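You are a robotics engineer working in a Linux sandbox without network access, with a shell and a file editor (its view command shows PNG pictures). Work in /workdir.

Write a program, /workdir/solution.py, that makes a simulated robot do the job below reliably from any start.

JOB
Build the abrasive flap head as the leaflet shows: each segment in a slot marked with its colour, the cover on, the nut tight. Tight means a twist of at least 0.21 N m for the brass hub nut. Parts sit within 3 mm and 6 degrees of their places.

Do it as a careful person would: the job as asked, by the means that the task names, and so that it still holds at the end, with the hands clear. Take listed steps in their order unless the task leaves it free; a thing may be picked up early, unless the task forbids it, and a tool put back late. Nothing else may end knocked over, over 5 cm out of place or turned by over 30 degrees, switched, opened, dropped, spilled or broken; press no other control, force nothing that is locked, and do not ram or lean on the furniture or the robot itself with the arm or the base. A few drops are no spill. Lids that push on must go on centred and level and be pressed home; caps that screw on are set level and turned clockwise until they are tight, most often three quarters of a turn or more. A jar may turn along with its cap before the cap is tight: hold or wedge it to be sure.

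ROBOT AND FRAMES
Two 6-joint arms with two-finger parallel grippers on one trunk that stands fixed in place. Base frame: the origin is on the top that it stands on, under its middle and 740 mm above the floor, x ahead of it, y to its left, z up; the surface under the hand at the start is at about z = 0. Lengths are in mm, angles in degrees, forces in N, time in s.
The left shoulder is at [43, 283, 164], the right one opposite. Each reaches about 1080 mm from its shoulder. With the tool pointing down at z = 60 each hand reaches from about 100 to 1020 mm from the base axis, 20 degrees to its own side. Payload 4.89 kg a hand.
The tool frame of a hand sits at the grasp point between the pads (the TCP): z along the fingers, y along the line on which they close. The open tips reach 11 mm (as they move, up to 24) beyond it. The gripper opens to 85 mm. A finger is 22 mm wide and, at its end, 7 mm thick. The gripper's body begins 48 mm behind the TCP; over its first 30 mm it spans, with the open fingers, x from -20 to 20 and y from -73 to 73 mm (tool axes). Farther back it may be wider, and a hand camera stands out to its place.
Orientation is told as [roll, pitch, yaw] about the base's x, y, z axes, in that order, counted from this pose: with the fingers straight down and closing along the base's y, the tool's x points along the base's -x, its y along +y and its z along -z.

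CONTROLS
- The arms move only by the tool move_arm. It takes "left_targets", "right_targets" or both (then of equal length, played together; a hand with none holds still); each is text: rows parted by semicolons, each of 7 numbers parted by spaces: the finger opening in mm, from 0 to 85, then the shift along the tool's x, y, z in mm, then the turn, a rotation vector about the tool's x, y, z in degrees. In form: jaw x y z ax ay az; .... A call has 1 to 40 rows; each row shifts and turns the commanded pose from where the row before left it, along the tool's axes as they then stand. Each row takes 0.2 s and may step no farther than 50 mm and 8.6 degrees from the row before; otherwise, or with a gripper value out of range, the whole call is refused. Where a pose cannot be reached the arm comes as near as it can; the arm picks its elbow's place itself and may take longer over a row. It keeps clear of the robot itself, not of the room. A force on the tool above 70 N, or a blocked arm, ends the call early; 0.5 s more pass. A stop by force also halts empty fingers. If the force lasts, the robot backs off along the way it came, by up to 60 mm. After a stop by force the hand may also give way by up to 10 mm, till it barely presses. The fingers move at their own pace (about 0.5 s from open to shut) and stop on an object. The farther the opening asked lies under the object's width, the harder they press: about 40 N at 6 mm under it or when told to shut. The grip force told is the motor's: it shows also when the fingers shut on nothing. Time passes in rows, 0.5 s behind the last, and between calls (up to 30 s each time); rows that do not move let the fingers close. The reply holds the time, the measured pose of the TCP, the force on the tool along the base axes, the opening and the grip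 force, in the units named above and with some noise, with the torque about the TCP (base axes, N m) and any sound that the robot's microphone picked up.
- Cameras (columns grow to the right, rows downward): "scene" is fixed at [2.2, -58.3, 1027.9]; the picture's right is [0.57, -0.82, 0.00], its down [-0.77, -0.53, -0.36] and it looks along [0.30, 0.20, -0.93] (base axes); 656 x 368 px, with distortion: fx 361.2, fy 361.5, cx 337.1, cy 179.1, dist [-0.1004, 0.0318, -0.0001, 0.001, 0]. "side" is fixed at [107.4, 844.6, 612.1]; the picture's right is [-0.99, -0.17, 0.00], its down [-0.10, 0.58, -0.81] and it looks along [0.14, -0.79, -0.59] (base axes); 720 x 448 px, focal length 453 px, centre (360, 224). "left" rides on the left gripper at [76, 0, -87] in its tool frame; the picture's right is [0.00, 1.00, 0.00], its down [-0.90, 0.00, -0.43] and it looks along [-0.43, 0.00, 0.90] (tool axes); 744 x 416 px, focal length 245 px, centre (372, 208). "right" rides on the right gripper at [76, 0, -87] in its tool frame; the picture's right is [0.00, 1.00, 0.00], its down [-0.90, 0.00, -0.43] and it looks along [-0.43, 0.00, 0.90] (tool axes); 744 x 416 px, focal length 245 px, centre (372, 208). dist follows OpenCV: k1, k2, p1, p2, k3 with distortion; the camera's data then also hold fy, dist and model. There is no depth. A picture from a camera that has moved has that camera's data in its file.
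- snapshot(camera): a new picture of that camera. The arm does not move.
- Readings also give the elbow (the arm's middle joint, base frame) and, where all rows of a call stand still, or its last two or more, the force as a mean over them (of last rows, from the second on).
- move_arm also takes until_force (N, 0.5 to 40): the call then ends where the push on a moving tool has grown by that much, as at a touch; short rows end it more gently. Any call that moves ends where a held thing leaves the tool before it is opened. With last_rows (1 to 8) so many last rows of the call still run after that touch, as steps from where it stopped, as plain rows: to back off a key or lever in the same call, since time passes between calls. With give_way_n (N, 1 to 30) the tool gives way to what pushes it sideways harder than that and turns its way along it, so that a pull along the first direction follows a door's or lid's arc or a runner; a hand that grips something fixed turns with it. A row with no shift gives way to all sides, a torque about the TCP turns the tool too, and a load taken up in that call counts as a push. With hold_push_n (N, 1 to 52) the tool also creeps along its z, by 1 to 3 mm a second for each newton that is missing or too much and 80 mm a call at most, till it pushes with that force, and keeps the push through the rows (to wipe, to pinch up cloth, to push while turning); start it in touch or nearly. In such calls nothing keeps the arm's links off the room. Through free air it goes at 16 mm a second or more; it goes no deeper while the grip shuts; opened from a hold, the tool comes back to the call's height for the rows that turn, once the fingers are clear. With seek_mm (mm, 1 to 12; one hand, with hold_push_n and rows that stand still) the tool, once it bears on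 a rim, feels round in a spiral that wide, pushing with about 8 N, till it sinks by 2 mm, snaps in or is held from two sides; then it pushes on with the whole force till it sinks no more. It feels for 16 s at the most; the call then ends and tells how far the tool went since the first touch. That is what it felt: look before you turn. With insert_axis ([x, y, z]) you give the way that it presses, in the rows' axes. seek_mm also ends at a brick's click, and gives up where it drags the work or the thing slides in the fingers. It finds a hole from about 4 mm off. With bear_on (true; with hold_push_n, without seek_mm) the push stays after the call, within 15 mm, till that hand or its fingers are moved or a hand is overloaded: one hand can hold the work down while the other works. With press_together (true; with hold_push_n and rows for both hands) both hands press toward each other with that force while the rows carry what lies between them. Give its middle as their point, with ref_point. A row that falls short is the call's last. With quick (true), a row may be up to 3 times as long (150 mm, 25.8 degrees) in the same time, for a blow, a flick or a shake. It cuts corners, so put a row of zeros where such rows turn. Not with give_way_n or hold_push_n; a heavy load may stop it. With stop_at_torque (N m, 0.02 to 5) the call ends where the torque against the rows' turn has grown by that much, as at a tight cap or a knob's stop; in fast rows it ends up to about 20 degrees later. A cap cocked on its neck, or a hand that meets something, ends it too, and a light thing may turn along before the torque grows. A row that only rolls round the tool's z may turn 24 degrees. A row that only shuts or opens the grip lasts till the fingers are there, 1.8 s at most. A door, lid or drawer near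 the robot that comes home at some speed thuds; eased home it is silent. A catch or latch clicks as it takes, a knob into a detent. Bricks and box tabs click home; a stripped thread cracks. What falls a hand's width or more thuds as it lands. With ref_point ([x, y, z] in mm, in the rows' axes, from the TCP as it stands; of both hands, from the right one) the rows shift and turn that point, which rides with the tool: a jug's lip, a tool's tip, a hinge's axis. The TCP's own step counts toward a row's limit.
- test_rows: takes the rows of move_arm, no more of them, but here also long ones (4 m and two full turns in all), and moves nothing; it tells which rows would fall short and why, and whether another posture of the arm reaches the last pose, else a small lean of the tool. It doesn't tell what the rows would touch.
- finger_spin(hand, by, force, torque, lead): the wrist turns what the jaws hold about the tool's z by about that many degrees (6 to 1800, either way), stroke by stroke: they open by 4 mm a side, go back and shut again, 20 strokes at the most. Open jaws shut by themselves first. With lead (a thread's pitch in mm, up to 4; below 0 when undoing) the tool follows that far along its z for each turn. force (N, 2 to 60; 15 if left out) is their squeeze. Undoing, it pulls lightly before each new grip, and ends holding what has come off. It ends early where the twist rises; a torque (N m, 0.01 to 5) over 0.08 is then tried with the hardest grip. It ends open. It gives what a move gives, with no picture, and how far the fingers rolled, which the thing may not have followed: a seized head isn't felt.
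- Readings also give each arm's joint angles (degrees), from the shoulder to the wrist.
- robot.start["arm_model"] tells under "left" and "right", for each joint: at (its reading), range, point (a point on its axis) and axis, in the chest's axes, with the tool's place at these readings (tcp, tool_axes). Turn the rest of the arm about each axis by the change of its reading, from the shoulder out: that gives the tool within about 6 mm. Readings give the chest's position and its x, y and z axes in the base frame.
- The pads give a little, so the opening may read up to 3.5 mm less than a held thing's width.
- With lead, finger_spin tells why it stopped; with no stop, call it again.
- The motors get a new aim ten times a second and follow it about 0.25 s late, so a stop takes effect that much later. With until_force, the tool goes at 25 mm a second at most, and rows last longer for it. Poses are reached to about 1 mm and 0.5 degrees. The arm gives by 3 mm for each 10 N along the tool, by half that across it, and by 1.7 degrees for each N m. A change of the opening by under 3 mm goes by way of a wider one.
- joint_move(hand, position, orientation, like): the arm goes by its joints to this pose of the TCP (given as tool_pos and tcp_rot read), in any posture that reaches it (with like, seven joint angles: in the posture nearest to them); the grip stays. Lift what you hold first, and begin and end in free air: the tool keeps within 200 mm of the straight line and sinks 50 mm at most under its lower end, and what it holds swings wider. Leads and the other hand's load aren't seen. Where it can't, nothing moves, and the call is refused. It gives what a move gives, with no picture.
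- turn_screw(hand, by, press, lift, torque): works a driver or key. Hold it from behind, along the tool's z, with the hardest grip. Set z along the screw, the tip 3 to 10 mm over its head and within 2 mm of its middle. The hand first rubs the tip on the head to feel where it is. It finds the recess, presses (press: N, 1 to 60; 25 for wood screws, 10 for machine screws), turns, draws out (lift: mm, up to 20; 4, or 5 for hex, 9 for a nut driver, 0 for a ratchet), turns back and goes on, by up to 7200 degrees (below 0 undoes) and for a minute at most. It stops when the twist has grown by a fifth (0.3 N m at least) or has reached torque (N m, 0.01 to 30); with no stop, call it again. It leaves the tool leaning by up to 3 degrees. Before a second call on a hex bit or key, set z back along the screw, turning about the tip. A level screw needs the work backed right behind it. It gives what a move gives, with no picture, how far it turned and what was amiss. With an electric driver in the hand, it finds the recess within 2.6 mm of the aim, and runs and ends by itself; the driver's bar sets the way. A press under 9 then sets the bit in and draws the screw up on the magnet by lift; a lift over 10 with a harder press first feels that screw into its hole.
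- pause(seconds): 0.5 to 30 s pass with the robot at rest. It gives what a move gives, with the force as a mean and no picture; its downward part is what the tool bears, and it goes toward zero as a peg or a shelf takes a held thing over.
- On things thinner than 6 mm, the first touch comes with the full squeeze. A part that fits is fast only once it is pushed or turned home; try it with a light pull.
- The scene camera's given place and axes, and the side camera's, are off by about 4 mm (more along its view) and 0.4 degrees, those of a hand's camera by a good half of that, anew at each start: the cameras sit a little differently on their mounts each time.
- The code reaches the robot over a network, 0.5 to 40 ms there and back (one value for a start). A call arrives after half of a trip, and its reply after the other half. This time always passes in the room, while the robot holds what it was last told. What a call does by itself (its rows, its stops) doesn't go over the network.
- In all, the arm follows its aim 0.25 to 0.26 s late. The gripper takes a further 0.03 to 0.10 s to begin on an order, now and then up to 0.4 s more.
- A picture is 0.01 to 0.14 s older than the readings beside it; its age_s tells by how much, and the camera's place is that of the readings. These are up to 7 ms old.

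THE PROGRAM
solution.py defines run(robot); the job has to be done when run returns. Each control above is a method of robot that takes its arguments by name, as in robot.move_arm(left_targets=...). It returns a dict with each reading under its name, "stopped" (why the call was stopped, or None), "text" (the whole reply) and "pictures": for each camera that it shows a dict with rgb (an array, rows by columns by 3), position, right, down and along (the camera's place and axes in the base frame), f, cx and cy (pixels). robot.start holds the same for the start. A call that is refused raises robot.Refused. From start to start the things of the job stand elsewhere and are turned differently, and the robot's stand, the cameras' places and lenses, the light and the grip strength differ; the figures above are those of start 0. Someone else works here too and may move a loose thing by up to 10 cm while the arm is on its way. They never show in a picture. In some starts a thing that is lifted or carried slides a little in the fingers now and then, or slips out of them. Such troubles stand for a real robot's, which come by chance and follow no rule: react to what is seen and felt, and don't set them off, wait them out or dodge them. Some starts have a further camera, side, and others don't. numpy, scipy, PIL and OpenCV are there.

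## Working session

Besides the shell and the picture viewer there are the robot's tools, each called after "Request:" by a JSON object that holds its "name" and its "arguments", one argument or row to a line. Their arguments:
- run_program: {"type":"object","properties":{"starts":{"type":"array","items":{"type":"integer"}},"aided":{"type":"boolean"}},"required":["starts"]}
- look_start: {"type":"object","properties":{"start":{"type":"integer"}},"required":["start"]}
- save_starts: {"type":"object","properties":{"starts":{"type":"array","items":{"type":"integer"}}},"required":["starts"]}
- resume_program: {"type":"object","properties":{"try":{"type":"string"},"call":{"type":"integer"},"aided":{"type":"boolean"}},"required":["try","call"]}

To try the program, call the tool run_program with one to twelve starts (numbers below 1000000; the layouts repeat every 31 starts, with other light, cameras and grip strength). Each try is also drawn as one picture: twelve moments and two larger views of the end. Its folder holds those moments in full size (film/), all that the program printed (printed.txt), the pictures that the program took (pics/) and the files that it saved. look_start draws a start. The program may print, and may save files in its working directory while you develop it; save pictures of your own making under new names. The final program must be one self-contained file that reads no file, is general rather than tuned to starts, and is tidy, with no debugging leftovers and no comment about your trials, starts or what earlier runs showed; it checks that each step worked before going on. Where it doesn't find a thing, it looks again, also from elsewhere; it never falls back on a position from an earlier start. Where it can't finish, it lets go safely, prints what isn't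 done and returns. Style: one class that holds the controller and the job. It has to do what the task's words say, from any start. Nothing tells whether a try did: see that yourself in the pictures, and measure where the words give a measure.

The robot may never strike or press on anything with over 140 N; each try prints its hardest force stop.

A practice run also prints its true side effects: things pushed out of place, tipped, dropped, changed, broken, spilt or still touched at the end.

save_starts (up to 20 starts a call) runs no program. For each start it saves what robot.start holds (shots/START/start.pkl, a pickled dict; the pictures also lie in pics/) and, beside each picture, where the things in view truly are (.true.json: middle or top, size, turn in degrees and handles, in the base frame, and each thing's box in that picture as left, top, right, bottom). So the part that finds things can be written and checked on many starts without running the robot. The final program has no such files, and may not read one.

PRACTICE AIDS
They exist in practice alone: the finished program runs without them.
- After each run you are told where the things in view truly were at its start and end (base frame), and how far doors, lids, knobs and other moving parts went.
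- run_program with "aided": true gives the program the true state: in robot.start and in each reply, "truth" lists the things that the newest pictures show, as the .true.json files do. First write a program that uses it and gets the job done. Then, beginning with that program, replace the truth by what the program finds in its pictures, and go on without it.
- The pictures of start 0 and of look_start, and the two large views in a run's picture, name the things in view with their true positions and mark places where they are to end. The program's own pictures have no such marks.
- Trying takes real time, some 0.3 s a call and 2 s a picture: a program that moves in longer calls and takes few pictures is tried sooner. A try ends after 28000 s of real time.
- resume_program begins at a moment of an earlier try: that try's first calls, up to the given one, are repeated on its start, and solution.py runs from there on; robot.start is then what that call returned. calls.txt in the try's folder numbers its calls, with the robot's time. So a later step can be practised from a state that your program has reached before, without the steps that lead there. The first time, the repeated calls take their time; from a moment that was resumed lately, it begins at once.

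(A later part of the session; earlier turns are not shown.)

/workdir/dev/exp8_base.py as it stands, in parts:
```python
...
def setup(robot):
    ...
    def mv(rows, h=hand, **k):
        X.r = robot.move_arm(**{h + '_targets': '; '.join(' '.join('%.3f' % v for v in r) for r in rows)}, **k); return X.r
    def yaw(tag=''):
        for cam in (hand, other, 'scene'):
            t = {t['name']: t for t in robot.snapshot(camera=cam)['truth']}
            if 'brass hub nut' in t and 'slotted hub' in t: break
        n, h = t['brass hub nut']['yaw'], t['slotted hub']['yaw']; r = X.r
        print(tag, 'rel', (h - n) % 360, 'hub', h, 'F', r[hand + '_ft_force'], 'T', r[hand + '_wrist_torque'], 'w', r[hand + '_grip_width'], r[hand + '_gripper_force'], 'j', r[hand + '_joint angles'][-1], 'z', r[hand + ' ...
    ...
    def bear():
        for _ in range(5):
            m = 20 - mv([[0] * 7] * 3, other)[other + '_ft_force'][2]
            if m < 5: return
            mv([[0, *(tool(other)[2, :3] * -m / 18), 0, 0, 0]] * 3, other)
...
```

```bash
cd /workdir && cat build.sh && wc -l src/*.py && cat dev/exp8_base.py dev/exp8.py && head -c 3000 runs/035_start51/printed.txt
```

```text
#!/bin/bash
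# ./build.sh -> final ; ./build.sh dev/x.py -> with dev tail
cd /workdir; cat src/[a-y]_*.py > solution.py; if [ -n "$1" ]; then cat "$@" >> solution.py; else cat src/z_*.py >> solution.py; fi; python3 -m py_compile solution.py
  118 src/a_head.py
  411 src/b_vision.py
   34 src/c_init.py
  194 src/d_kin.py
   92 src/e_move.py
  125 src/f_see.py
  220 src/g_find.py
  237 src/h_hold.py
  296 src/i_job.py
    4 src/z_run.py
 1731 total
import traceback, sys
def setup(robot):
    st = robot.start
    hand = 'left' if abs(st['left_grip_width'] - 31) < 3 else 'right'; other = OTHER[hand]
    X = Record(hand=hand, other=other, r=st)
    def mv(rows, h=hand, **k):
        X.r = robot.move_arm(**{h + '_targets': '; '.join(' '.join('%.3f' % v for v in r) for r in rows)}, **k); return X.r
    def yaw(tag=''):
        for cam in (hand, other, 'scene'):
            t = {t['name']: t for t in robot.snapshot(camera=cam)['truth']}
            if 'brass hub nut' in t and 'slotted hub' in t: break
        n, h = t['brass hub nut']['yaw'], t['slotted hub']['yaw']; r = X.r
        print(tag, 'rel', (h - n) % 360, 'hub', h, 'F', r[hand + '_ft_force'], 'T', r[hand + '_wrist_torque'], 'w', r[hand + '_grip_width'], r[hand + '_gripper_force'], 'j', r[hand + '_joint angles'][-1], 'z', r[hand + '_tool_pos'][2], 'oF', r[other + '_ft_force'][2], (r.get('stopped') or '')[:40])
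    def tool(h):
        P = np.eye(4); P[:3, :3] = Rotation.from_euler('xyz', X.r[h + '_tcp_rot'], degrees=True).as_matrix(); return P @ TOOL_DOWN
    def bear():
        for _ in range(5):
            m = 20 - mv([[0] * 7] * 3, other)[other + '_ft_force'][2]
            if m < 5: return
            mv([[0, *(tool(other)[2, :3] * -m / 18), 0, 0, 0]] * 3, other)
    X.mv, X.yaw, X.bear = mv, yaw, bear
    return X
def run(robot):
    X = setup(robot); mv, yaw, bear = X.mv, X.yaw, X.bear
    R = lambda j, a=0, z=0: [j, 0, 0, z, 0, 0, a]
    yaw('start')
    mv([R(0, -3)] * 8); yaw('undone')
    mv([R(46)] * 2); mv([R(0)] * 3); bear()
    for k in range(24):
        mv([R(0, 2.5)])
        T = [mv([R(0)])[X.hand + '_wrist_torque'][2] for _ in range(4)]
        yaw('step %d T %.3f' % (k, np.mean(T)))
    for step, n, q in ((2, 24, False), (8, 6, False), (24, 2, False), (24, 2, False), (24, 2, True)):
        mv([R(46)] * 2); mv([R(46, -24)] * 2); mv([R(0)] * 3); bear()
        mv([R(0, step)] * n, quick=q); yaw('speed %d' % step)
start rel 327.0 hub 81.0 F [0.8, 0.1, 0.5] T [0.07, -0.01, -0.02] w 31.0 20.3 j 38.1 z 91.8 oF 16.2 
undone rel 303.0 hub 81.0 F [0.1, 0.4, 1.3] T [-0.04, 0.01, -0.02] w 31.0 20.3 j 62.3 z 91.8 oF 17.0 
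step 0 T 0.010 rel 305.0 hub 81.0 F [3.6, 1.7, 0.1] T [0.04, -0.02, 0.02] w 31.2 20.9 j 60.0 z 91.9 oF 16.8 
step 1 T 0.005 rel 307.0 hub 81.0 F [0.6, -0.3, 0.5] T [0.04, 0.07, -0.01] w 31.2 20.4 j 57.1 z 91.9 oF 16.4 
step 2 T 0.010 rel 310.0 hub 81.0 F [-0.6, 2.3, 1.1] T [-0.03, -0.08, 0.02] w 31.2 20.8 j 54.8 z 91.9 oF 17.8 
step 3 T 0.000 rel 312.0 hub 81.0 F [0.3, 0.0, 0.2] T [-0.01, 0.01, 0.03] w 31.2 20.1 j 52.0 z 91.9 oF 16.7 
step 4 T -0.005 rel 315.0 hub 81.0 F [1.3, -0.3, 0.7] T [0.07, 0.07, -0.02] w 31.2 20.0 j 49.9 z 91.9 oF 16.1 
step 5 T 0.015 rel 317.0 hub 81.0 F [-0.2, -0.3, 0.6] T [0.01, -0.01, 0.01] w 31.2 20.5 j 47.3 z 91.9 oF 16.6 
step 6 T 0.033 rel 320.0 hub 81.0 F [0.8, -0.7, 0.2] T [0.02, 0.07, 0.01] w 31.2 20.6 j 44.7 z 91.9 oF 16.3 
step 7 T 0.052 rel 322.0 hub 81.0 F [-0.4, -1.8, 0.7] T [0.0, 0.0, 0.04] w 31.2 20.5 j 42.2 z 91.9 oF 16.4 
step 8 T 0.050 rel 324.0 hub 81.0 F [0.7, -0.5, -0.6] T [0.04, -0.06, 0.04] w 31.2 20.8 j 39.8 z 91.9 oF 16.3 
step 9 T 0.050 rel 327.0 hub 81.0 F [0.3, -0.2, 0.1] T [0.01, -0.01, 0.03] w 31.2 20.2 j 37.3 z 91.9 oF 15.7 
step 10 T 0.062 rel 329.0 hub 81.0 F [-0.6, -1.0, -0.1] T [-0.01, 0.01, 0.06] w 30.8 20.6 j 34.9 z 91.9 oF 17.0 
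step 11 T 0.110 rel 332.0 hub 81.0 F [0.0, 0.7, -0.3] T [-0.01, -0.03, 0.1] w 30.8 19.9 j 32.1 z 91.8 oF 16.6 
step 12 T 0.103 rel 333.0 hub 81.0 F [0.6, 0.0, 0.4] T [0.0, -0.04, 0.14] w 30.8 20.1 j 30.0 z 91.8 oF 16.8 
step 13 T 0.075 rel 335.0 hub 81.0 F [1.6, -3.4, -0.3] T [-0.02, -0.02, 0.04] w 30.8 20.9 j 27.6 z 91.7 oF 16.0 
step 14 T 0.115 rel 338.0 hub 81.0 F [0.0, -0.5, 0.2] T [-0.02, -0.02, 0.07] w 30.8 20.2 j 24.7 z 91.6 oF 16.9 
step 15 T 0.130 rel 339.0 hub 81.0 F [1.4, -4.1, 0.2] T [0.07, -0.08, 0.06] w 30.8 19.7 j 22.6 z 91.5 oF 16.9 
step 16 T 0.145 rel 341.0 hub 81.0 F [-0.3, 0.4, 1.3] T [-0.05, -0.03, 0.11] w 31.2 20.2 j 20.1 z 91.4 oF 18.0 
step 17 T 0.155 rel 340.0 hub 80.0 F [2.2, 1.2, 0.0] T [0.02, -0.13, 0.13] w 31.2 20.9 j 17.5 z 91.3 oF 17.3 
step 18 T 0.147 rel 341.0 hub 80.0 F [-0.1, 0.2, 0.5] T [-0.04, 0.05, 0.12] w 31.6 21.0 j 14.9 z 91.0 oF 16.2 
step 19 T 0.147 rel 342.0 hub 80.0 F [1.2, 0.3, -4.6] T [-0.02, 0.04, 0.12] w 31.6 21.0 j 12.2 z 91.1 oF 16.0 
step 20 T 0.150 rel 342.0 hub 80.0 F [0.6, 1.5, -3.5] T [-0.02, 0.04, 0.15] w 31.6 20.3 j 9.8 z 91.3 oF 16.5 
step 21 T 0.158 rel 342.0 hub 80.0 F [0.1, 2.9, -1.9] T [-0.05, 0.03, 0.13] w 32.2 20.7 j 7.4 z 91.3 oF 16.0 
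step 22 T 0.133 rel 342.0 hub 80.0 F [0.3, 3.4, -2.2] T [-0.02, 0.04, 0.12] w 32.2 20.6 j 4.6 z 91.3 oF 16.5 
step 23 T 0.145 rel 342.0 hub 80.0 F [1.3, 4.1, -1.4] T [0.02, 0.01, 0.11] w 32.2 20.4 j 2.2 z 91.2 oF 16.8 
speed 2 rel 343.0 hub 80.0 F [0.0, 1.2, 0.3] T [0.0, 0.02, 0.17] w 31.7 20.6 j 2.4 z 91.0 oF 16.8 
speed 8 rel 343.0 hub 80.0 F [3.1, 2.7, -0.5] T
```

```bash
cd /workdir && cat src/i_job.py
```

```text
    # ------------------------------------------------------------------ the job

    def set_aside(self, part):
        """Takes a part to the open table. Stands it upright there if it can, else lays it on its side."""
        known = part.kind not in COLOURS or self.is_upright(part) or abs(part.pose[2, 1]) > 0.6 and self.read_way_up(part)
        grasp = self.plan(part, self.free_places(part.kind, known, (part,)))
        if grasp:
            held = self.pick(part, grasp)
            if held:
                self.put_down(held, known)
        elif not self.push_clear(part) and distance(part.pose, self.hub) < 110:
            self.inspect_hub()
            self.move_hub(lambda: distance(part.pose, self.hub) > 130)

    def push_clear(self, part):
        """Pushes a part that cannot be gripped where it lies toward more room. Tells whether there was a way to."""
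        spheres = LOAD_SPHERES[part.kind]
        points, radii = place(part.pose, spheres[:, :3]), spheres[:, 3]
        middle, height = points.mean(0), max(3.0, points[:, 2].min() - 3)
        solids = self.solids((part,)) + self.feet()
        options = []
        for direction in range(0, 360, 15):
            way = place(turn(z=direction), (1, 0, 0))
            gaps = [gap(part.kind, shift(*far * way) @ part.pose, solids) for far in range(0, 51, 10)]
            if min(gaps) < min(gaps[0], 0) - 1:
                continue
            behind = shift(*middle[:2], height) @ turn(z=direction) @ shift(((points - middle) @ way - radii).min() - 14)
            for hand, lean, facing in product(SIDE, (0, -20, 20, -40, 40), (0, 90, 180, 270)):
                start = behind @ shift(-max(0, lean) / 4) @ turn(y=lean) @ turn(z=facing) @ TOOL_DOWN @ shift(z=-tip_reach(0))
                start = raised(start, height - self.lowest(hand, start, 0))
                poses = [shift(*far * way + up * UP) @ start for far in (0, 18, 36, 55) for up in (0, 30, 90)]
                room = np.min(self.clearance(hand, poses, 0, NO_LOAD, (part,)))
                if room > 2:
                    options.append((self.effort(hand, start, room) + abs(lean) / 5 - min(gaps[-1], 40), hand, start, way))
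        if options:
            _, hand, start, way = min(options, key=lambda option: option[0])
            self.failed.append(start)
            self.debug("push", _, hand, start[:3, 3], start[:3, 2], way)
            if self.reach(hand, raised(start, 45), 0.0) and not self.touches(hand, start, 4):
                self.touches(hand, shift(*55 * way) @ start, 6)
                self.glide(hand, shift(*-4 * way) @ self.arms[hand].aim)
                part.pose, part.measured = shift(*(self.tool(hand) - start)[:2, 3]) @ part.pose, False
        return bool(options)

    def has_room(self, kind, without=()):
        """Whether a hand that points down could put a part of this kind on the hub."""
        middle, width = (0.0, 2 * HALF_FLAP[1]) if kind in COLOURS else ROUND_GRIPS[kind][:2]
        grip = np.linalg.inv(shift(z=middle + tip_reach(width) - 8) @ TOOL_DOWN)
        return any(self.best_target(hand, grip, width, self.hub_places(kind, without), without) for hand in SIDE)

    def make_room(self, kind):
        """Clears away what lies in the way of a part of this kind, or else moves the hub."""
        near = sorted((part for part in self.loose if distance(part.pose, self.hub) < 150),
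                      key=lambda part: (not self.has_room(kind, (part,)), distance(part.pose, self.hub)))
        self.debug("make room", kind, [part.kind for part in near])
        if near and self.has_room(kind, near):
            part = self.examine(near[0])
            if part and not self.has_room(kind):
                self.set_aside(part)
        else:
            self.inspect_hub()
            if not self.has_room(kind, near):
                self.move_hub(lambda: self.has_room(kind, near))

    def move_hub(self, is_good):
        """Slides and turns the hub by its stud, as little as is needed for its place to pass the test."""
        start, height = self.hub, (NUT_SEAT if self.covered else HUB_TOP) + 3 + tip_reach(8)
        moves = sorted(product((0, 20, 45, 80), range(0, 360, 45), (0, 25, -25, 60, -60, 100, -100)),
                       key=lambda move: move[0] + abs(move[2]))
        for far, direction, angle in (move for move in moves if move[0] or not move[1]):
            way = straight(start, shift(*place(turn(z=direction), (far, 0, 0))) @ start @ turn(z=angle), 8, 6)
            middles = np.array([start] + way)[:, :3, 3] + 10 * UP
            gaps = np.min([function(middles, *shape) for function, *shape in self.solids(("hub",))], axis=0)
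            self.hub = way[-1]
            serves = gaps.min() >= min(gaps[0], 76) and is_good()
            self.hub = start
            for hand, yaw in product(SIDE, range(0, 360, 30)) if serves else ():
                poses = [pose @ shift(z=height) @ turn(z=yaw) @ TOOL_DOWN for pose in [start] + way]
                room = np.min(self.clearance(hand, poses + [raised(pose, 45) for pose in poses], 30, NO_LOAD, ("hub",)))
                if room > 8 and self.reach(hand, raised(poses[0], 40), 30.0) and self.close_on(hand, poses[0], 8):
                    self.debug("move hub", far, direction, angle, hand, yaw)
                    self.follow(hand, [raised(pose, 2) for pose in poses] + poses[-1:])
                    self.let_go(hand, 20)
                    self.hub = way[-1]
                    self.inspect_hub()
                    return

    def fit_part(self, kind):
        """One go at putting a part on the hub. If it lies badly or has no room, sets that right instead."""
        if not self.has_room(kind):
            self.make_room(kind)
            return
        part = self.locate(kind)
        if part is None:
            return
        grasp = self.is_upright(part) and self.plan(part, self.hub_places(kind, (part,)), True, 5 if kind == "nut" else 35)
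        if not grasp:
            self.set_aside(part)
            return
        held = self.pick(part, grasp)
        if held is None:
            return
        place_on_hub = self.bring_over_hub(held)
        if place_on_hub is None or not self.lower(held, place_on_hub, *ENTRIES[kind]):
            self.put_down(held)
            return
        self.let_go(held.hand)
        if kind in COLOURS:
            slot = min(range(SLOTS), key=lambda slot: distance(self.hub @ seat(slot), place_on_hub))
            self.seated[slot] = seat(slot)
            self.unconfirmed.add(slot)
        self.inspect_hub()

    def crooked_slots(self):
        return [slot for slot, pose in self.seated.items()
                if distance(seat(slot), pose) > 2.6 or abs(heading(relative(seat(slot), pose))) > 4]

    def press_home(self, slot):
        """Takes hold of a segment that sits askew or high in its slot, sets it straight and pushes it down."""
        self.straightenings[slot] += 1
        self.inspect_hub()
        if slot not in self.crooked_slots():
            return
        part, home = Record(kind=colour_of(slot), pose=self.hub @ self.seated.pop(slot)), self.hub @ seat(slot)
        grasp = self.plan(part, [(0, home)], True, 20)
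        self.seated[slot] = relative(self.hub, part.pose)
        if grasp is None:
            guess = min(self.loose, key=lambda other: distance(other.pose, home), default=None)
            other = guess and distance(guess.pose, home) < 100 and self.examine(guess)
            if other:
                self.set_aside(other)
        elif self.reach(grasp.hand, grasp.pose @ shift(z=-45), 24.0) and self.close_on(grasp.hand, grasp.pose, grasp.width):
            goal = home @ relative(part.pose, grasp.pose)
            self.glide(grasp.hand, raised(goal, max(0, (part.pose - home)[2, 3])), 2)
            self.touches(grasp.hand, raised(goal, -5), 10, 2)
            self.let_go(grasp.hand)
        self.inspect_hub()

    def nut_grasp(self, angle=0.0):
        return self.hub @ shift(z=self.nut_height + NUT_GRIP_HEIGHT) @ TOOL_DOWN @ turn(z=angle)

    def longest_stroke(self):
        """The hand that can turn the nut farthest in one go, the pose from which, and by how much."""
        poses = [self.nut_grasp(angle) for angle in range(0, 360, 8)]
        strokes = []
        for hand in SIDE:
            rooms = [self.clearance(hand, [raised(pose, up) for pose in poses], 50, NO_LOAD, ("hub",)) for up in (-10, 40)]
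            blocked = np.append(np.tile(np.min(rooms, axis=(0, 1)) < 5, 2), True)
            strokes += [(min(8 * blocked[first:].argmax() - 8, 296), -self.effort(hand, pose, 50), hand, pose)
                        for first, pose in enumerate(poses)]
        angle, _, hand, pose = max(strokes, key=lambda stroke: stroke[:2])
        return hand, pose, angle

    def approach_nut(self, hand, start):
        """Brings a hand to the nut and grips it. Tells whether that worked."""
        self.failed.append(start)
        return self.reach(hand, raised(start, 40), NUT_WIDTH + 14) and self.close_on(hand, start, NUT_WIDTH)

    def turn_nut(self, hand, start, angle, step, **options):
        """One clockwise stroke and back with open fingers. Gives how far it went and whether the twist stopped it."""
        arm = self.arms[hand]
        if arm.jaw > 0:
            self.settle(hand, start)
            self.set_jaw(hand, 0)
        before = self.reading[hand + "_joint angles"][-1]
        if self.holds(hand, NUT_WIDTH):
            self.follow(hand, [arm.aim @ turn(z=at) for at in (0, 0, *range(0, angle + 1, step))], **options)
        turned = abs(self.reading[hand + "_joint angles"][-1] - before)
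        resisted = "torque" in (self.reading["stopped"] or "") and distance(self.tool(hand), start) < 6
        self.debug("stroke", options, turned, resisted, self.tool(hand)[:3, 3] - start[:3, 3], self.reading[hand + "_ft_force"], self.reading[hand + "_wrist_torque"], self.opening(hand), self.reading[OTHER[hand] + "_ft_force"], truth=hand)
        self.set_jaw(hand, NUT_WIDTH + 14)
        arm.aim, rows = self.tool(hand), int(turned // 23) + 1
        self.follow(hand, [arm.aim @ turn(z=-turned * row / rows) for row in range(1, rows + 1)])
        return turned, resisted

    def run_nut_down(self):
        """Turns the nut, stroke by stroke, till it bears on the cover."""
        hand, start, stroke = self.longest_stroke()
        way, gone = self.nut_height - NUT_SEAT, 0.0
        if stroke >= 40 and self.approach_nut(hand, start):
            while gone < way + 1.5:
                turned, resisted = self.turn_nut(hand, raised(start, -min(gone, way)), stroke, 8, hold_push_n=5, stop_at_torque=SNUG_TORQUE)
                gone += THREAD_PITCH * turned / 360
                if turned < 30 or resisted and gone > way - 1.5:
                    break
        self.inspect_hub()
        self.snug = gone > 0 and self.nut_height is not None and self.nut_height < NUT_SEAT + 2.5

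    def steadying_plans(self):
        """Ways for one hand to turn the nut while the other presses on a segment: (hand, its pose, the other's pose)."""
        plans = []
        for hand, slot, aside in product(SIDE, range(SLOTS), (0, -25, 25)):
            stroke = [self.nut_grasp(angle - aside - 360 / SLOTS * slot) for angle in (-30, 0, 30)]
            presses = [self.hub @ slot_frame(slot) @ shift(48, 0, PLATE_TOP + 2 * HALF_FLAP[2]) @ turn(z=aside) @ turn(y=slant)
                       @ turn(z=180) @ TOOL_DOWN @ shift(-11, 0, -tip_reach(0)) for slant in (45, 52, 58)]
            room = np.min(self.clearance(hand, stroke + [raised(stroke[0], 40)], 50, NO_LOAD, ("hub",)))
            if room < 5:
                continue
            poses = presses + [raised(press, 10) @ shift(z=-70) for press in presses]
            rooms = [*self.clearance(OTHER[hand], poses, 0, NO_LOAD, ("hub",))]
            rooms += [self.clearance(OTHER[hand], poses, 0, NO_LOAD, ("hub",), pose)[0] + 22 for pose in stroke]
            for press, free in zip(presses, np.minimum(room, np.reshape(rooms, (-1, len(presses))).min(0))):
                if free > 4:
                    cost = self.effort(hand, stroke[0], room) + self.effort(OTHER[hand], press, free / 3) + abs(aside) / 10
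                    plans.append((cost, hand, stroke[0], press))
        return [plan[1:] for plan in sorted(plans, key=lambda plan: plan[0])]

    def rest_on_hub(self, hand, press):
        """Lays the shut fingers on a segment. Tells whether they met it."""
        if not self.travel(hand, raised(press, 10) @ shift(z=-70), 0.0):
            return False
        self.settle(hand, raised(press, 10))
        return self.touches(hand, raised(press, -8), 5, 2) and distance(self.tool(hand), press) < 5

    def bear_down(self, hand):
        """Lets the fingers that lie on the hub press it to the table. Tells whether they do."""
        for _ in range(5):
            self.rest(hand, 3)
            missing = 20 - self.reading[hand + "_ft_force"][2]
            if missing < 5:
                return True
            self.glide(hand, raised(self.arms[hand].aim, -missing / 6), 1)
        return False

    def tighten(self):
        """Tightens the nut while the other hand holds the hub; where that has no room, by pressing on the nut instead."""
        hand, start, press = next(iter(self.steadying_plans()), (*self.longest_stroke()[:2], None))
        helper, stops = OTHER[hand], 0
        if self.approach_nut(hand, start):
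            steadied = press is not None and self.rest_on_hub(helper, press)
            for torque in FIRM_TORQUES:
                steadied = steadied and self.bear_down(helper)
                stops += self.turn_nut(hand, start, 60, 2, stop_at_torque=torque, **({} if steadied else {"hold_push_n": 6}))[1]
                if stops == 3:
                    break
            if press is not None and distance(self.arms[helper].aim, press) < 70:
                self.glide(helper, raised(press, 10))
                self.glide(helper, raised(press, 10) @ shift(z=-70))
            self.park(helper)
        self.inspect_hub()
        self.snug = self.tight = stops > 0 and self.nut_height is not None and self.nut_height < NUT_SEAT + 2.5

    def prepare(self):
        """Finds the hub and the parts, and how the cameras sit."""
        self.survey()
        for hand, arm in self.arms.items():
            arm.calibrated = arm.calibrated or self.hub is not None and self.calibrate(hand)

    def steps(self):
        """What is left to do, in order, as (words, method, arguments ...)."""
        steps = [("find the hub", self.prepare)] * (not all(arm.calibrated for arm in self.arms.values()))
        crooked = [(f"set a {colour_of(slot)} segment straight", self.press_home, slot) for slot in self.crooked_slots()]
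        steps += [step for step in crooked if self.straightenings[step[2]] < 5]
        steps += [(f"put a {colour} segment in", self.fit_part, colour) for colour in COLOURS for _ in self.empty_slots(colour)]
        steps += [("put the cover on", self.fit_part, "cover")] * (not self.covered)
        steps += [("put the nut on", self.fit_part, "nut")] * (self.nut_height is None)
        steps += [("run the nut down", self.run_nut_down)] * (not self.snug)
        steps += [("tighten the nut", self.tighten)] * (not self.tight)
        return steps + [step for step in crooked if step not in steps]

    def build(self):
        for hand in SIDE:
            self.glide(hand, raised(self.arms[hand].aim, max(0, 400 - self.arms[hand].aim[2, 3])), 40)
        fewest, goes = len(self.steps()), 0
        while self.steps() and goes < MOST_GOES:
            _, method, *arguments = self.steps()[0]
            self.debug("STEP", _, goes)
            try:
                if goes in range(5, MOST_GOES, 3):
                    self.survey()
                method(*arguments)
            except RuntimeError as trouble:
                if any(arm.carries for arm in self.arms.values()):
                    raise
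                print("Looking again:", trouble)
                self.survey()
                self.inspect_hub()
            goes += 1
            if len(self.steps()) < fewest:
                fewest, goes = len(self.steps()), 0
                self.failed, self.missing, self.searches = [], None, 0

    def work(self):
        """Does the job as far as it can be done, and takes the hands away."""
        try:
            self.build()
        except (RuntimeError, self.robot.Refused) as trouble:
            print("Stopped:", trouble)
        for hand, arm in self.arms.items():
            if arm.carries:
                self.touches(hand, raised(arm.aim, -self.lowest(hand, arm.aim)), 3)
            if arm.jaw == 0:
                self.let_go(hand)
            self.park(hand)
        print("Not done: " + ", ".join(step[0] for step in self.steps()) if self.steps() else "The flap head is built.")
```

```bash
cd /workdir && cat src/a_head.py src/c_init.py src/e_move.py; tail -c 1200 runs/035_start51/printed.txt
```

```text
"""Builds the abrasive flap head: red, green and blue segments, then the cover, then the nut.

Lengths are in mm, angles in degrees, poses are 4 x 4 matrices in the base frame.
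A segment's frame sits in the middle of its flaps: x runs from the bead to the flaps' tips,
y through their thickness, z from the chamfered end of the bead to its square end.
The frames of the hub, the cover and the nut sit in the middle of their undersides.
"""
from itertools import product
from types import SimpleNamespace as Record

import cv2
import numpy as np
from scipy.ndimage import gaussian_filter1d
from scipy.sparse.csgraph import dijkstra
from scipy.spatial.transform import Rotation

# The robot.
UP = np.array([0.0, 0.0, 1.0])
TOOL_DOWN = np.diag([-1.0, 1.0, -1.0, 1.0])
SIDE = {"left": -1, "right": 1}
OTHER = {"left": "right", "right": "left"}
UPPER_ARM, FOREARM, WRIST_OFFSET, WRIST_LINK, TOOL_LENGTH = 425.0, 392.0, 134.0, 100.0, 242.0
TABLE = np.array([(-110.0, -660.0), (640.0, 660.0)])  # two corners of the area in which things are sought
TRAVEL_HEIGHT = 92.0  # whatever stands on the table is lower, but for the leaflet and the nut on its stud

# The parts.
COLOURS = ("red", "green", "blue")  # in the leaflet's order, and that of the marks round the hub
SLOTS = 9
PLATE_TOP, HUB_TOP, STUD_TOP = 10.0, 50.0, 80.0
SLOT_RADIUS = 22.5
HALF_FLAP = np.array([15.9, 6.0, 19.5])
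BEAD_X = -31.0
COVER_HEIGHT, NUT_HEIGHT, NUT_WIDTH, THREAD_PITCH = 16.0, 18.0, 32.0, 1.25
HEIGHTS = {"cover": COVER_HEIGHT, "nut": NUT_HEIGHT}
NUT_SEAT = HUB_TOP + COVER_HEIGHT
LEAFLET_WIDTH, LEAFLET_HEIGHT, LEAFLET_LEAN = 420.0, 297.0, 27.0


def unit(v):
    return v / np.maximum(np.linalg.norm(v, axis=-1, keepdims=True), 1e-9)


def dot(a, b):
    return (a * b).sum(-1)


def shift(x=0.0, y=0.0, z=0.0):
    pose = np.eye(4)
    pose[:3, 3] = x, y, z
    return pose


def turn(x=0.0, y=0.0, z=0.0):
    """The pose of a rotation vector."""
    pose = np.eye(4)
    pose[:3, :3] = cv2.Rodrigues(np.radians([x, y, z], dtype=float))[0]
    return pose


def turn_between(a, b):
    """The rotation vector from pose a to pose b, in the axes of a."""
    return Rotation.from_matrix(a[:3, :3].T @ b[:3, :3]).as_rotvec(degrees=True)


def relative(a, b):
    """Pose b in the frame of pose a."""
    return np.linalg.solve(a, b)


def place(pose, points):
    return np.asarray(points, float) @ pose[:3, :3].T + pose[:3, 3]


def distance(a, b):
    return float(np.linalg.norm(a[:3, 3] - b[:3, 3]))


def heading(pose):
    return float(np.degrees(np.arctan2(pose[1, 0], pose[0, 0])))


def tilt(axis):
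    """The angle between a unit vector and the vertical."""
    return float(np.degrees(np.arccos(np.clip(axis[2], -1, 1))))


def raised(pose, height):
    return shift(z=height) @ pose


def straight(a, b, step=45.0, angle=8.0):
    """Evenly spaced poses from a (left out) to b."""
    rotation = turn_between(a, b)
    count = max(1, int(np.ceil(distance(a, b) / step)), int(np.ceil(np.linalg.norm(rotation) / angle)))
    return [shift(*(b[:3, 3] - a[:3, 3]) * t) @ a @ turn(*rotation * t) for t in np.arange(1, count + 1) / count]


def tip_reach(jaw):
    """How far the fingertips reach beyond the TCP at this opening."""
    return float(np.interp(jaw, [0, 12, 30, 50, 65, 85], [24.0, 24.4, 23.5, 21.1, 17.7, 11.0]))


def box_distance(points, pose, half):
    excess = np.abs((points - pose[:3, 3]) @ pose[:3, :3]) - half
    return np.linalg.norm(np.maximum(excess, 0), axis=-1) + np.minimum(excess.max(-1), 0)


def cylinder_distance(points, pose, radius, height):
    local = (points - pose[:3, 3]) @ pose[:3, :3]
    out = np.hypot(local[..., 0], local[..., 1]) - radius
    over = np.abs(local[..., 2] - height / 2) - height / 2
    return np.hypot(np.maximum(out, 0), np.maximum(over, 0)) + np.minimum(np.maximum(out, over), 0)


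def capsule_distance(points, a, b, radius):
    along = np.clip(dot(points - a, b - a) / dot(b - a, b - a), 0, 1)
    return np.linalg.norm(points - a - along[..., None] * (b - a), axis=-1) - radius


class FlapHeadBuilder:
    """The controller of both arms and the job."""

    def __init__(self, robot):
        self.robot = robot
        self.reading = robot.start
        self.arms = {hand: self.describe_arm(hand) for hand in SIDE}
        self.leaflet = None
        self.hub = None
        self.blocks = []
        self.loose = []  # the parts that are known to lie about
        self.trusted = {}  # colour of which one has fallen -> the segments that are still known to be the right way up
        self.seated = {}  # slot -> pose of its segment in the hub's frame
        self.unconfirmed = set()  # slots whose segments have not yet been seen in them
        self.straightenings = [0] * SLOTS  # how often each has had to be set straight
        self.covered = False
        self.nut_height = None  # of the nut's underside, once it is on the stud
        self.snug = self.tight = False
        self.missing = None  # the kind that is needed next, if it has not been found at once
        self.searches = 0  # how often the table has been searched for it
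        self.failed = []  # tool poses from which a look or a grasp has not worked

    def describe_arm(self, hand):
        start = self.robot.start
        model, picture, tool = start["arm_model"][hand], start["pictures"][hand], self.tool(hand)
        camera = shift(*picture["position"])
        axes = np.column_stack([picture["right"], picture["down"], picture["along"]])
        camera[:3, :3] = Rotation.from_matrix(axes).as_matrix()
        return Record(aim=tool, jaw=85.0, carries=None, load=NO_LOAD, mount=relative(tool, camera),
                      gains=None, calibrated=False,
                      base=np.add(model["point"][0], start["chest position"]),
                      limits=np.delete(model["range"], 2, axis=0))

    # ------------------------------------------------------------------ moving

    def rows(self, hand, path):
        """A path as the argument of move_arm or test_rows."""
        arm = self.arms[hand]
        rows = [(arm.jaw, *relative(a, b)[:3, 3], *turn_between(a, b)) for a, b in zip([arm.aim] + path, path)]
        return {hand + "_targets": "; ".join(" ".join(f"{value:.3f}" for value in row) for row in rows)}

    def follow(self, hand, path, **options):
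        """Moves through the poses, one a row. Tells whether the hand got to the end."""
        arm = self.arms[hand]
        for first in range(0, len(path), 40):
            piece = path[first:first + 40]
            self.reading = self.robot.move_arm(**self.rows(hand, piece), **options)
            if arm.carries and (self.opening(hand) < 2 or "left the tool" in self.reading["text"]):
                if arm.carries in COLOURS:
                    self.trusted[arm.carries] = [part for part in self.loose if self.is_upright(part)]
                arm.aim, arm.carries, arm.load = self.tool(hand), None, NO_LOAD
                raise RuntimeError("a part has slipped out of the fingers")
            if self.reading["stopped"] or "out of reach" in self.reading["text"]:
                tool = self.tool(hand)
                line = [pose for a, b in zip([arm.aim] + piece, piece) for pose in straight(a, b, 0.25, 0.25)]
                nearest = min(line, key=lambda pose: np.abs((pose - tool) * (60, 60, 60, 1)).sum())
                arm.aim = nearest if "row's line" in self.reading["text"] else tool
                return False
            arm.aim = piece[-1]
        tool = self.tool(hand)
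        if distance(tool, arm.aim) > 12 or np.linalg.norm(turn_between(tool, arm.aim)) > 4:
            arm.aim = tool
            return False
        return True

    def glide(self, hand, goal, step=25.0, **options):
        """Moves in a straight line."""
        return self.follow(hand, straight(self.arms[hand].aim, goal, step), **options)

    def settle(self, hand, goal):
        """Moves straight to a pose in free air, and once more by what is then missing."""
        self.glide(hand, goal)
        tool = self.tool(hand)
        askew = np.linalg.norm(turn_between(tool, goal)) > 0.8
        if askew or distance(tool, goal) > 0.8:
            self.arms[hand].aim = tool if askew else shift(*(tool - goal)[:3, 3]) @ goal
            self.glide(hand, goal)

    def touches(self, hand, goal, force, step=4.0):
        """Moves gently toward the goal. Tells whether something stopped the hand on its way."""
        return not self.glide(hand, goal, step, until_force=force)

    def rest(self, hand, rows=2):
        self.follow(hand, [self.arms[hand].aim] * rows)

    def set_jaw(self, hand, jaw):
        self.arms[hand].jaw = float(np.clip(jaw, 0, 85))
        self.rest(hand)

    def rise(self, hand):
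        aim = self.arms[hand].aim
        goal = self.aloft(hand, aim)
        if distance(aim, goal) > 1:
            self.glide(hand, goal)

    def travel(self, hand, goal, jaw=None):
        """Takes the hand to a pose in free air, clear of everything. Tells whether it arrived."""
        arm = self.arms[hand]
        for margin in (0, 12, 30):
            path = self.route(hand, goal, margin)
            if path is None:
                return False
            path = [pose for a, b in zip([arm.aim] + path, path) for pose in straight(a, b, 49, 8.5)]
            if jaw is not None:
                arm.jaw = jaw
            if self.follow(hand, path + path[-1:]):
                return True
            if self.reading["stopped"]:
                break
        return False

    def park(self, hand):
        if distance(self.arms[hand].aim, self.park_pose(hand)) > 5:
            self.rise(hand)
            self.travel(hand, self.park_pose(hand), None if self.arms[hand].carries else 85.0)

    def reach(self, hand, goal, jaw=None):
        """Parks the other arm, then takes this hand over the things on the table and down to the goal."""
        self.park(OTHER[hand])
        self.rise(hand)
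        above = self.aloft(hand, goal)
        if not self.travel(hand, above, jaw):
            return False
        return distance(above, goal) < 0.1 or self.follow(hand, straight(above, goal, 20) + [goal])

31.2 20.9 j 17.5 z 91.3 oF 17.3 
step 18 T 0.147 rel 341.0 hub 80.0 F [-0.1, 0.2, 0.5] T [-0.04, 0.05, 0.12] w 31.6 21.0 j 14.9 z 91.0 oF 16.2 
step 19 T 0.147 rel 342.0 hub 80.0 F [1.2, 0.3, -4.6] T [-0.02, 0.04, 0.12] w 31.6 21.0 j 12.2 z 91.1 oF 16.0 
step 20 T 0.150 rel 342.0 hub 80.0 F [0.6, 1.5, -3.5] T [-0.02, 0.04, 0.15] w 31.6 20.3 j 9.8 z 91.3 oF 16.5 
step 21 T 0.158 rel 342.0 hub 80.0 F [0.1, 2.9, -1.9] T [-0.05, 0.03, 0.13] w 32.2 20.7 j 7.4 z 91.3 oF 16.0 
step 22 T 0.133 rel 342.0 hub 80.0 F [0.3, 3.4, -2.2] T [-0.02, 0.04, 0.12] w 32.2 20.6 j 4.6 z 91.3 oF 16.5 
step 23 T 0.145 rel 342.0 hub 80.0 F [1.3, 4.1, -1.4] T [0.02, 0.01, 0.11] w 32.2 20.4 j 2.2 z 91.2 oF 16.8 
speed 2 rel 343.0 hub 80.0 F [0.0, 1.2, 0.3] T [0.0, 0.02, 0.17] w 31.7 20.6 j 2.4 z 91.0 oF 16.8 
speed 8 rel 343.0 hub 80.0 F [3.1, 2.7, -0.5] T [0.03, -0.04, 0.15] w 32.1 20.5 j 2.3 z 91.2 oF 16.6 
speed 24 rel 344.0 hub 80.0 F [3.6, 3.4, 0.1] T [0.06, -0.06, 0.16] w 32.0 20.2 j 2.0 z 91.2 oF 16.9 
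speed 24 rel 344.0 hub 79.0 F [3.4, 4.7, 1.1] T [0.05, 0.0, 0.19] w 31.9 20.6 j 2.2 z 90.9 oF 16.6 
speed 24 rel 345.0 hub 79.0 F [4.6, 5.0, -0.9] T [0.08, -0.03, 0.03] w 32.0 20.4 j 2.1 z 91.4 oF 16.4 
```

```bash
cd /workdir; cat dev/nut.sh; cat dev/tail.py
```

```text
#!/bin/bash
for d in runs/$1_*; do echo "== $d"; grep -E " (stroke|steady) " $d/printed.txt | grep -v "0.13} [0-9.]* False" | sed "s/{'hold_push_n': 5, 'stop_at_torque'//; s/{'stop_at_torque'//; s/ stroke ://" | tr -d '[],' | awk '$2=="steady"{printf "%s | ", $0; next} {printf "%s %s %s dz%s other%s nut%s hub%s | ", $2,$3,$4,$7,$17,$18,$19} END{print ""}'; done
    def debug(self, *a, tag=None, truth=None):
        if truth and self.robot.start.get('truth') and (a[3] or 'hold_push_n' not in a[1]):
            t = {t['name']: t for t in self.robot.r.snapshot(camera=truth)['truth']}; self.robot.n += 1
            a = (*a, [t.get(k, {}).get('yaw') for k in ('brass hub nut', 'slotted hub')])
        def f(x):
            if isinstance(x, (float, np.floating)): return '%.2f' % x
            if isinstance(x, np.ndarray): return str(np.round(x, 2).tolist())
            return str(x)
        print('%.0f' % self.reading['t'], *map(f, a))
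        if tag and LOG: LOG[-1].setdefault('tags', []).append(tag)
LOG = []
import pickle, sys, traceback, copy
class Spy:
    def __init__(s, r): s.r = r; s.start = r.start; s.Refused = r.Refused; s.n = 0
    def __getattr__(s, k): return getattr(s.r, k)
    def move_arm(s, **k):
        r = s.r.move_arm(**k); s.n += 1
        x = {a: v for a, v in r.items() if not a.startswith(('left_', 'right_', 'chest', 'stopped', 'stops', 'hardest', 'head')) and a not in ('t', 'text', 'pictures', 'truth') and 'joints allow' not in a}
        if x or (r['stopped'] and 'as was asked' not in r['stopped'] and 'amount asked' not in r['stopped']): print('   !! call', s.n, r['t'], r['stopped'], x)
        return r
    def snapshot(s, camera):
        r = s.r.snapshot(camera=camera); b = s.b; s.n += 1
        pic = dict(r['pictures'][camera]); pic['png'] = cv2.imencode('.png', pic.pop('rgb'))[1]
        who = [f.name for f in traceback.extract_stack()[:-2] if not f.name.startswith('<')][-2:]
        LOG.append(dict(tag=tuple(who), call=s.n, hand=camera, pic=pic, reading={k: v for k, v in b.reading.items() if k not in ('pictures', 'truth', 'arm_model')}, truth=r.get('truth'),
                        state=copy.deepcopy({k: v for k, v in vars(b).items() if k not in ('robot', 'reading')})))
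        print('   pic', len(LOG) - 1, 'call', s.n, camera, *who)
        return r
def run(robot):
    spy = Spy(robot); b = spy.b = FlapHeadBuilder(spy)
    try:
        b.work() if hasattr(b, 'work') else b.build()
    except Exception: traceback.print_exc(file=sys.stdout); print('CRASH')
    finally:
        pickle.dump(dict(start=dict(robot.start), log=LOG), open('log.pkl', 'wb'))
    print(' ' * 2500)
```

```bash
cd /workdir && cat > dev/exp9.py <<'EOF'
def run(robot):
    X = setup(robot); mv, yaw, bear = X.mv, X.yaw, X.bear
    R = lambda j, a=0, z=0: [j, 0, 0, z, 0, 0, a]
    J = lambda: X.r[X.hand + '_joint angles'][-1]
    j0 = J()
    def back(jaw=46):
        mv([R(jaw)] * 2); d = J() - j0 - 24; n = int(abs(d) // 23) + 1; mv([R(jaw, d / n)] * n)
    yaw('start')
    mv([R(0, -3)] * 8); yaw('undone')
    for T in (0.04, 0.08, 0.12, 0.15, 0.18, 0.21, 0.25):
        back(); mv([R(0)] * 3); bear()
        mv([R(0)] * 2 + [R(0, 0.8)] * 38, stop_at_torque=T); yaw('T %.2f' % T)
    # fingertips on the top face
    back()
    z = X.r[X.hand + '_tool_pos'][2]
    mv([R(46, 0, -(114 - z))] + [R(46)] + [R(20)] * 3)
    mv([R(20, 0, 2)] * 6, until_force=4); yaw('touch')
    for push in (30, 50):
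        mv([R(20)] * 6 + [R(20, 1.5)] * 30, hold_push_n=push); yaw('push %d' % push)
        mv([R(20, 0, -20)]); back(20); mv([R(20, 0, 2)] * 14, until_force=4)
EOF
./build.sh dev/exp8_base.py dev/exp9.py
```

```text
(no output)
```

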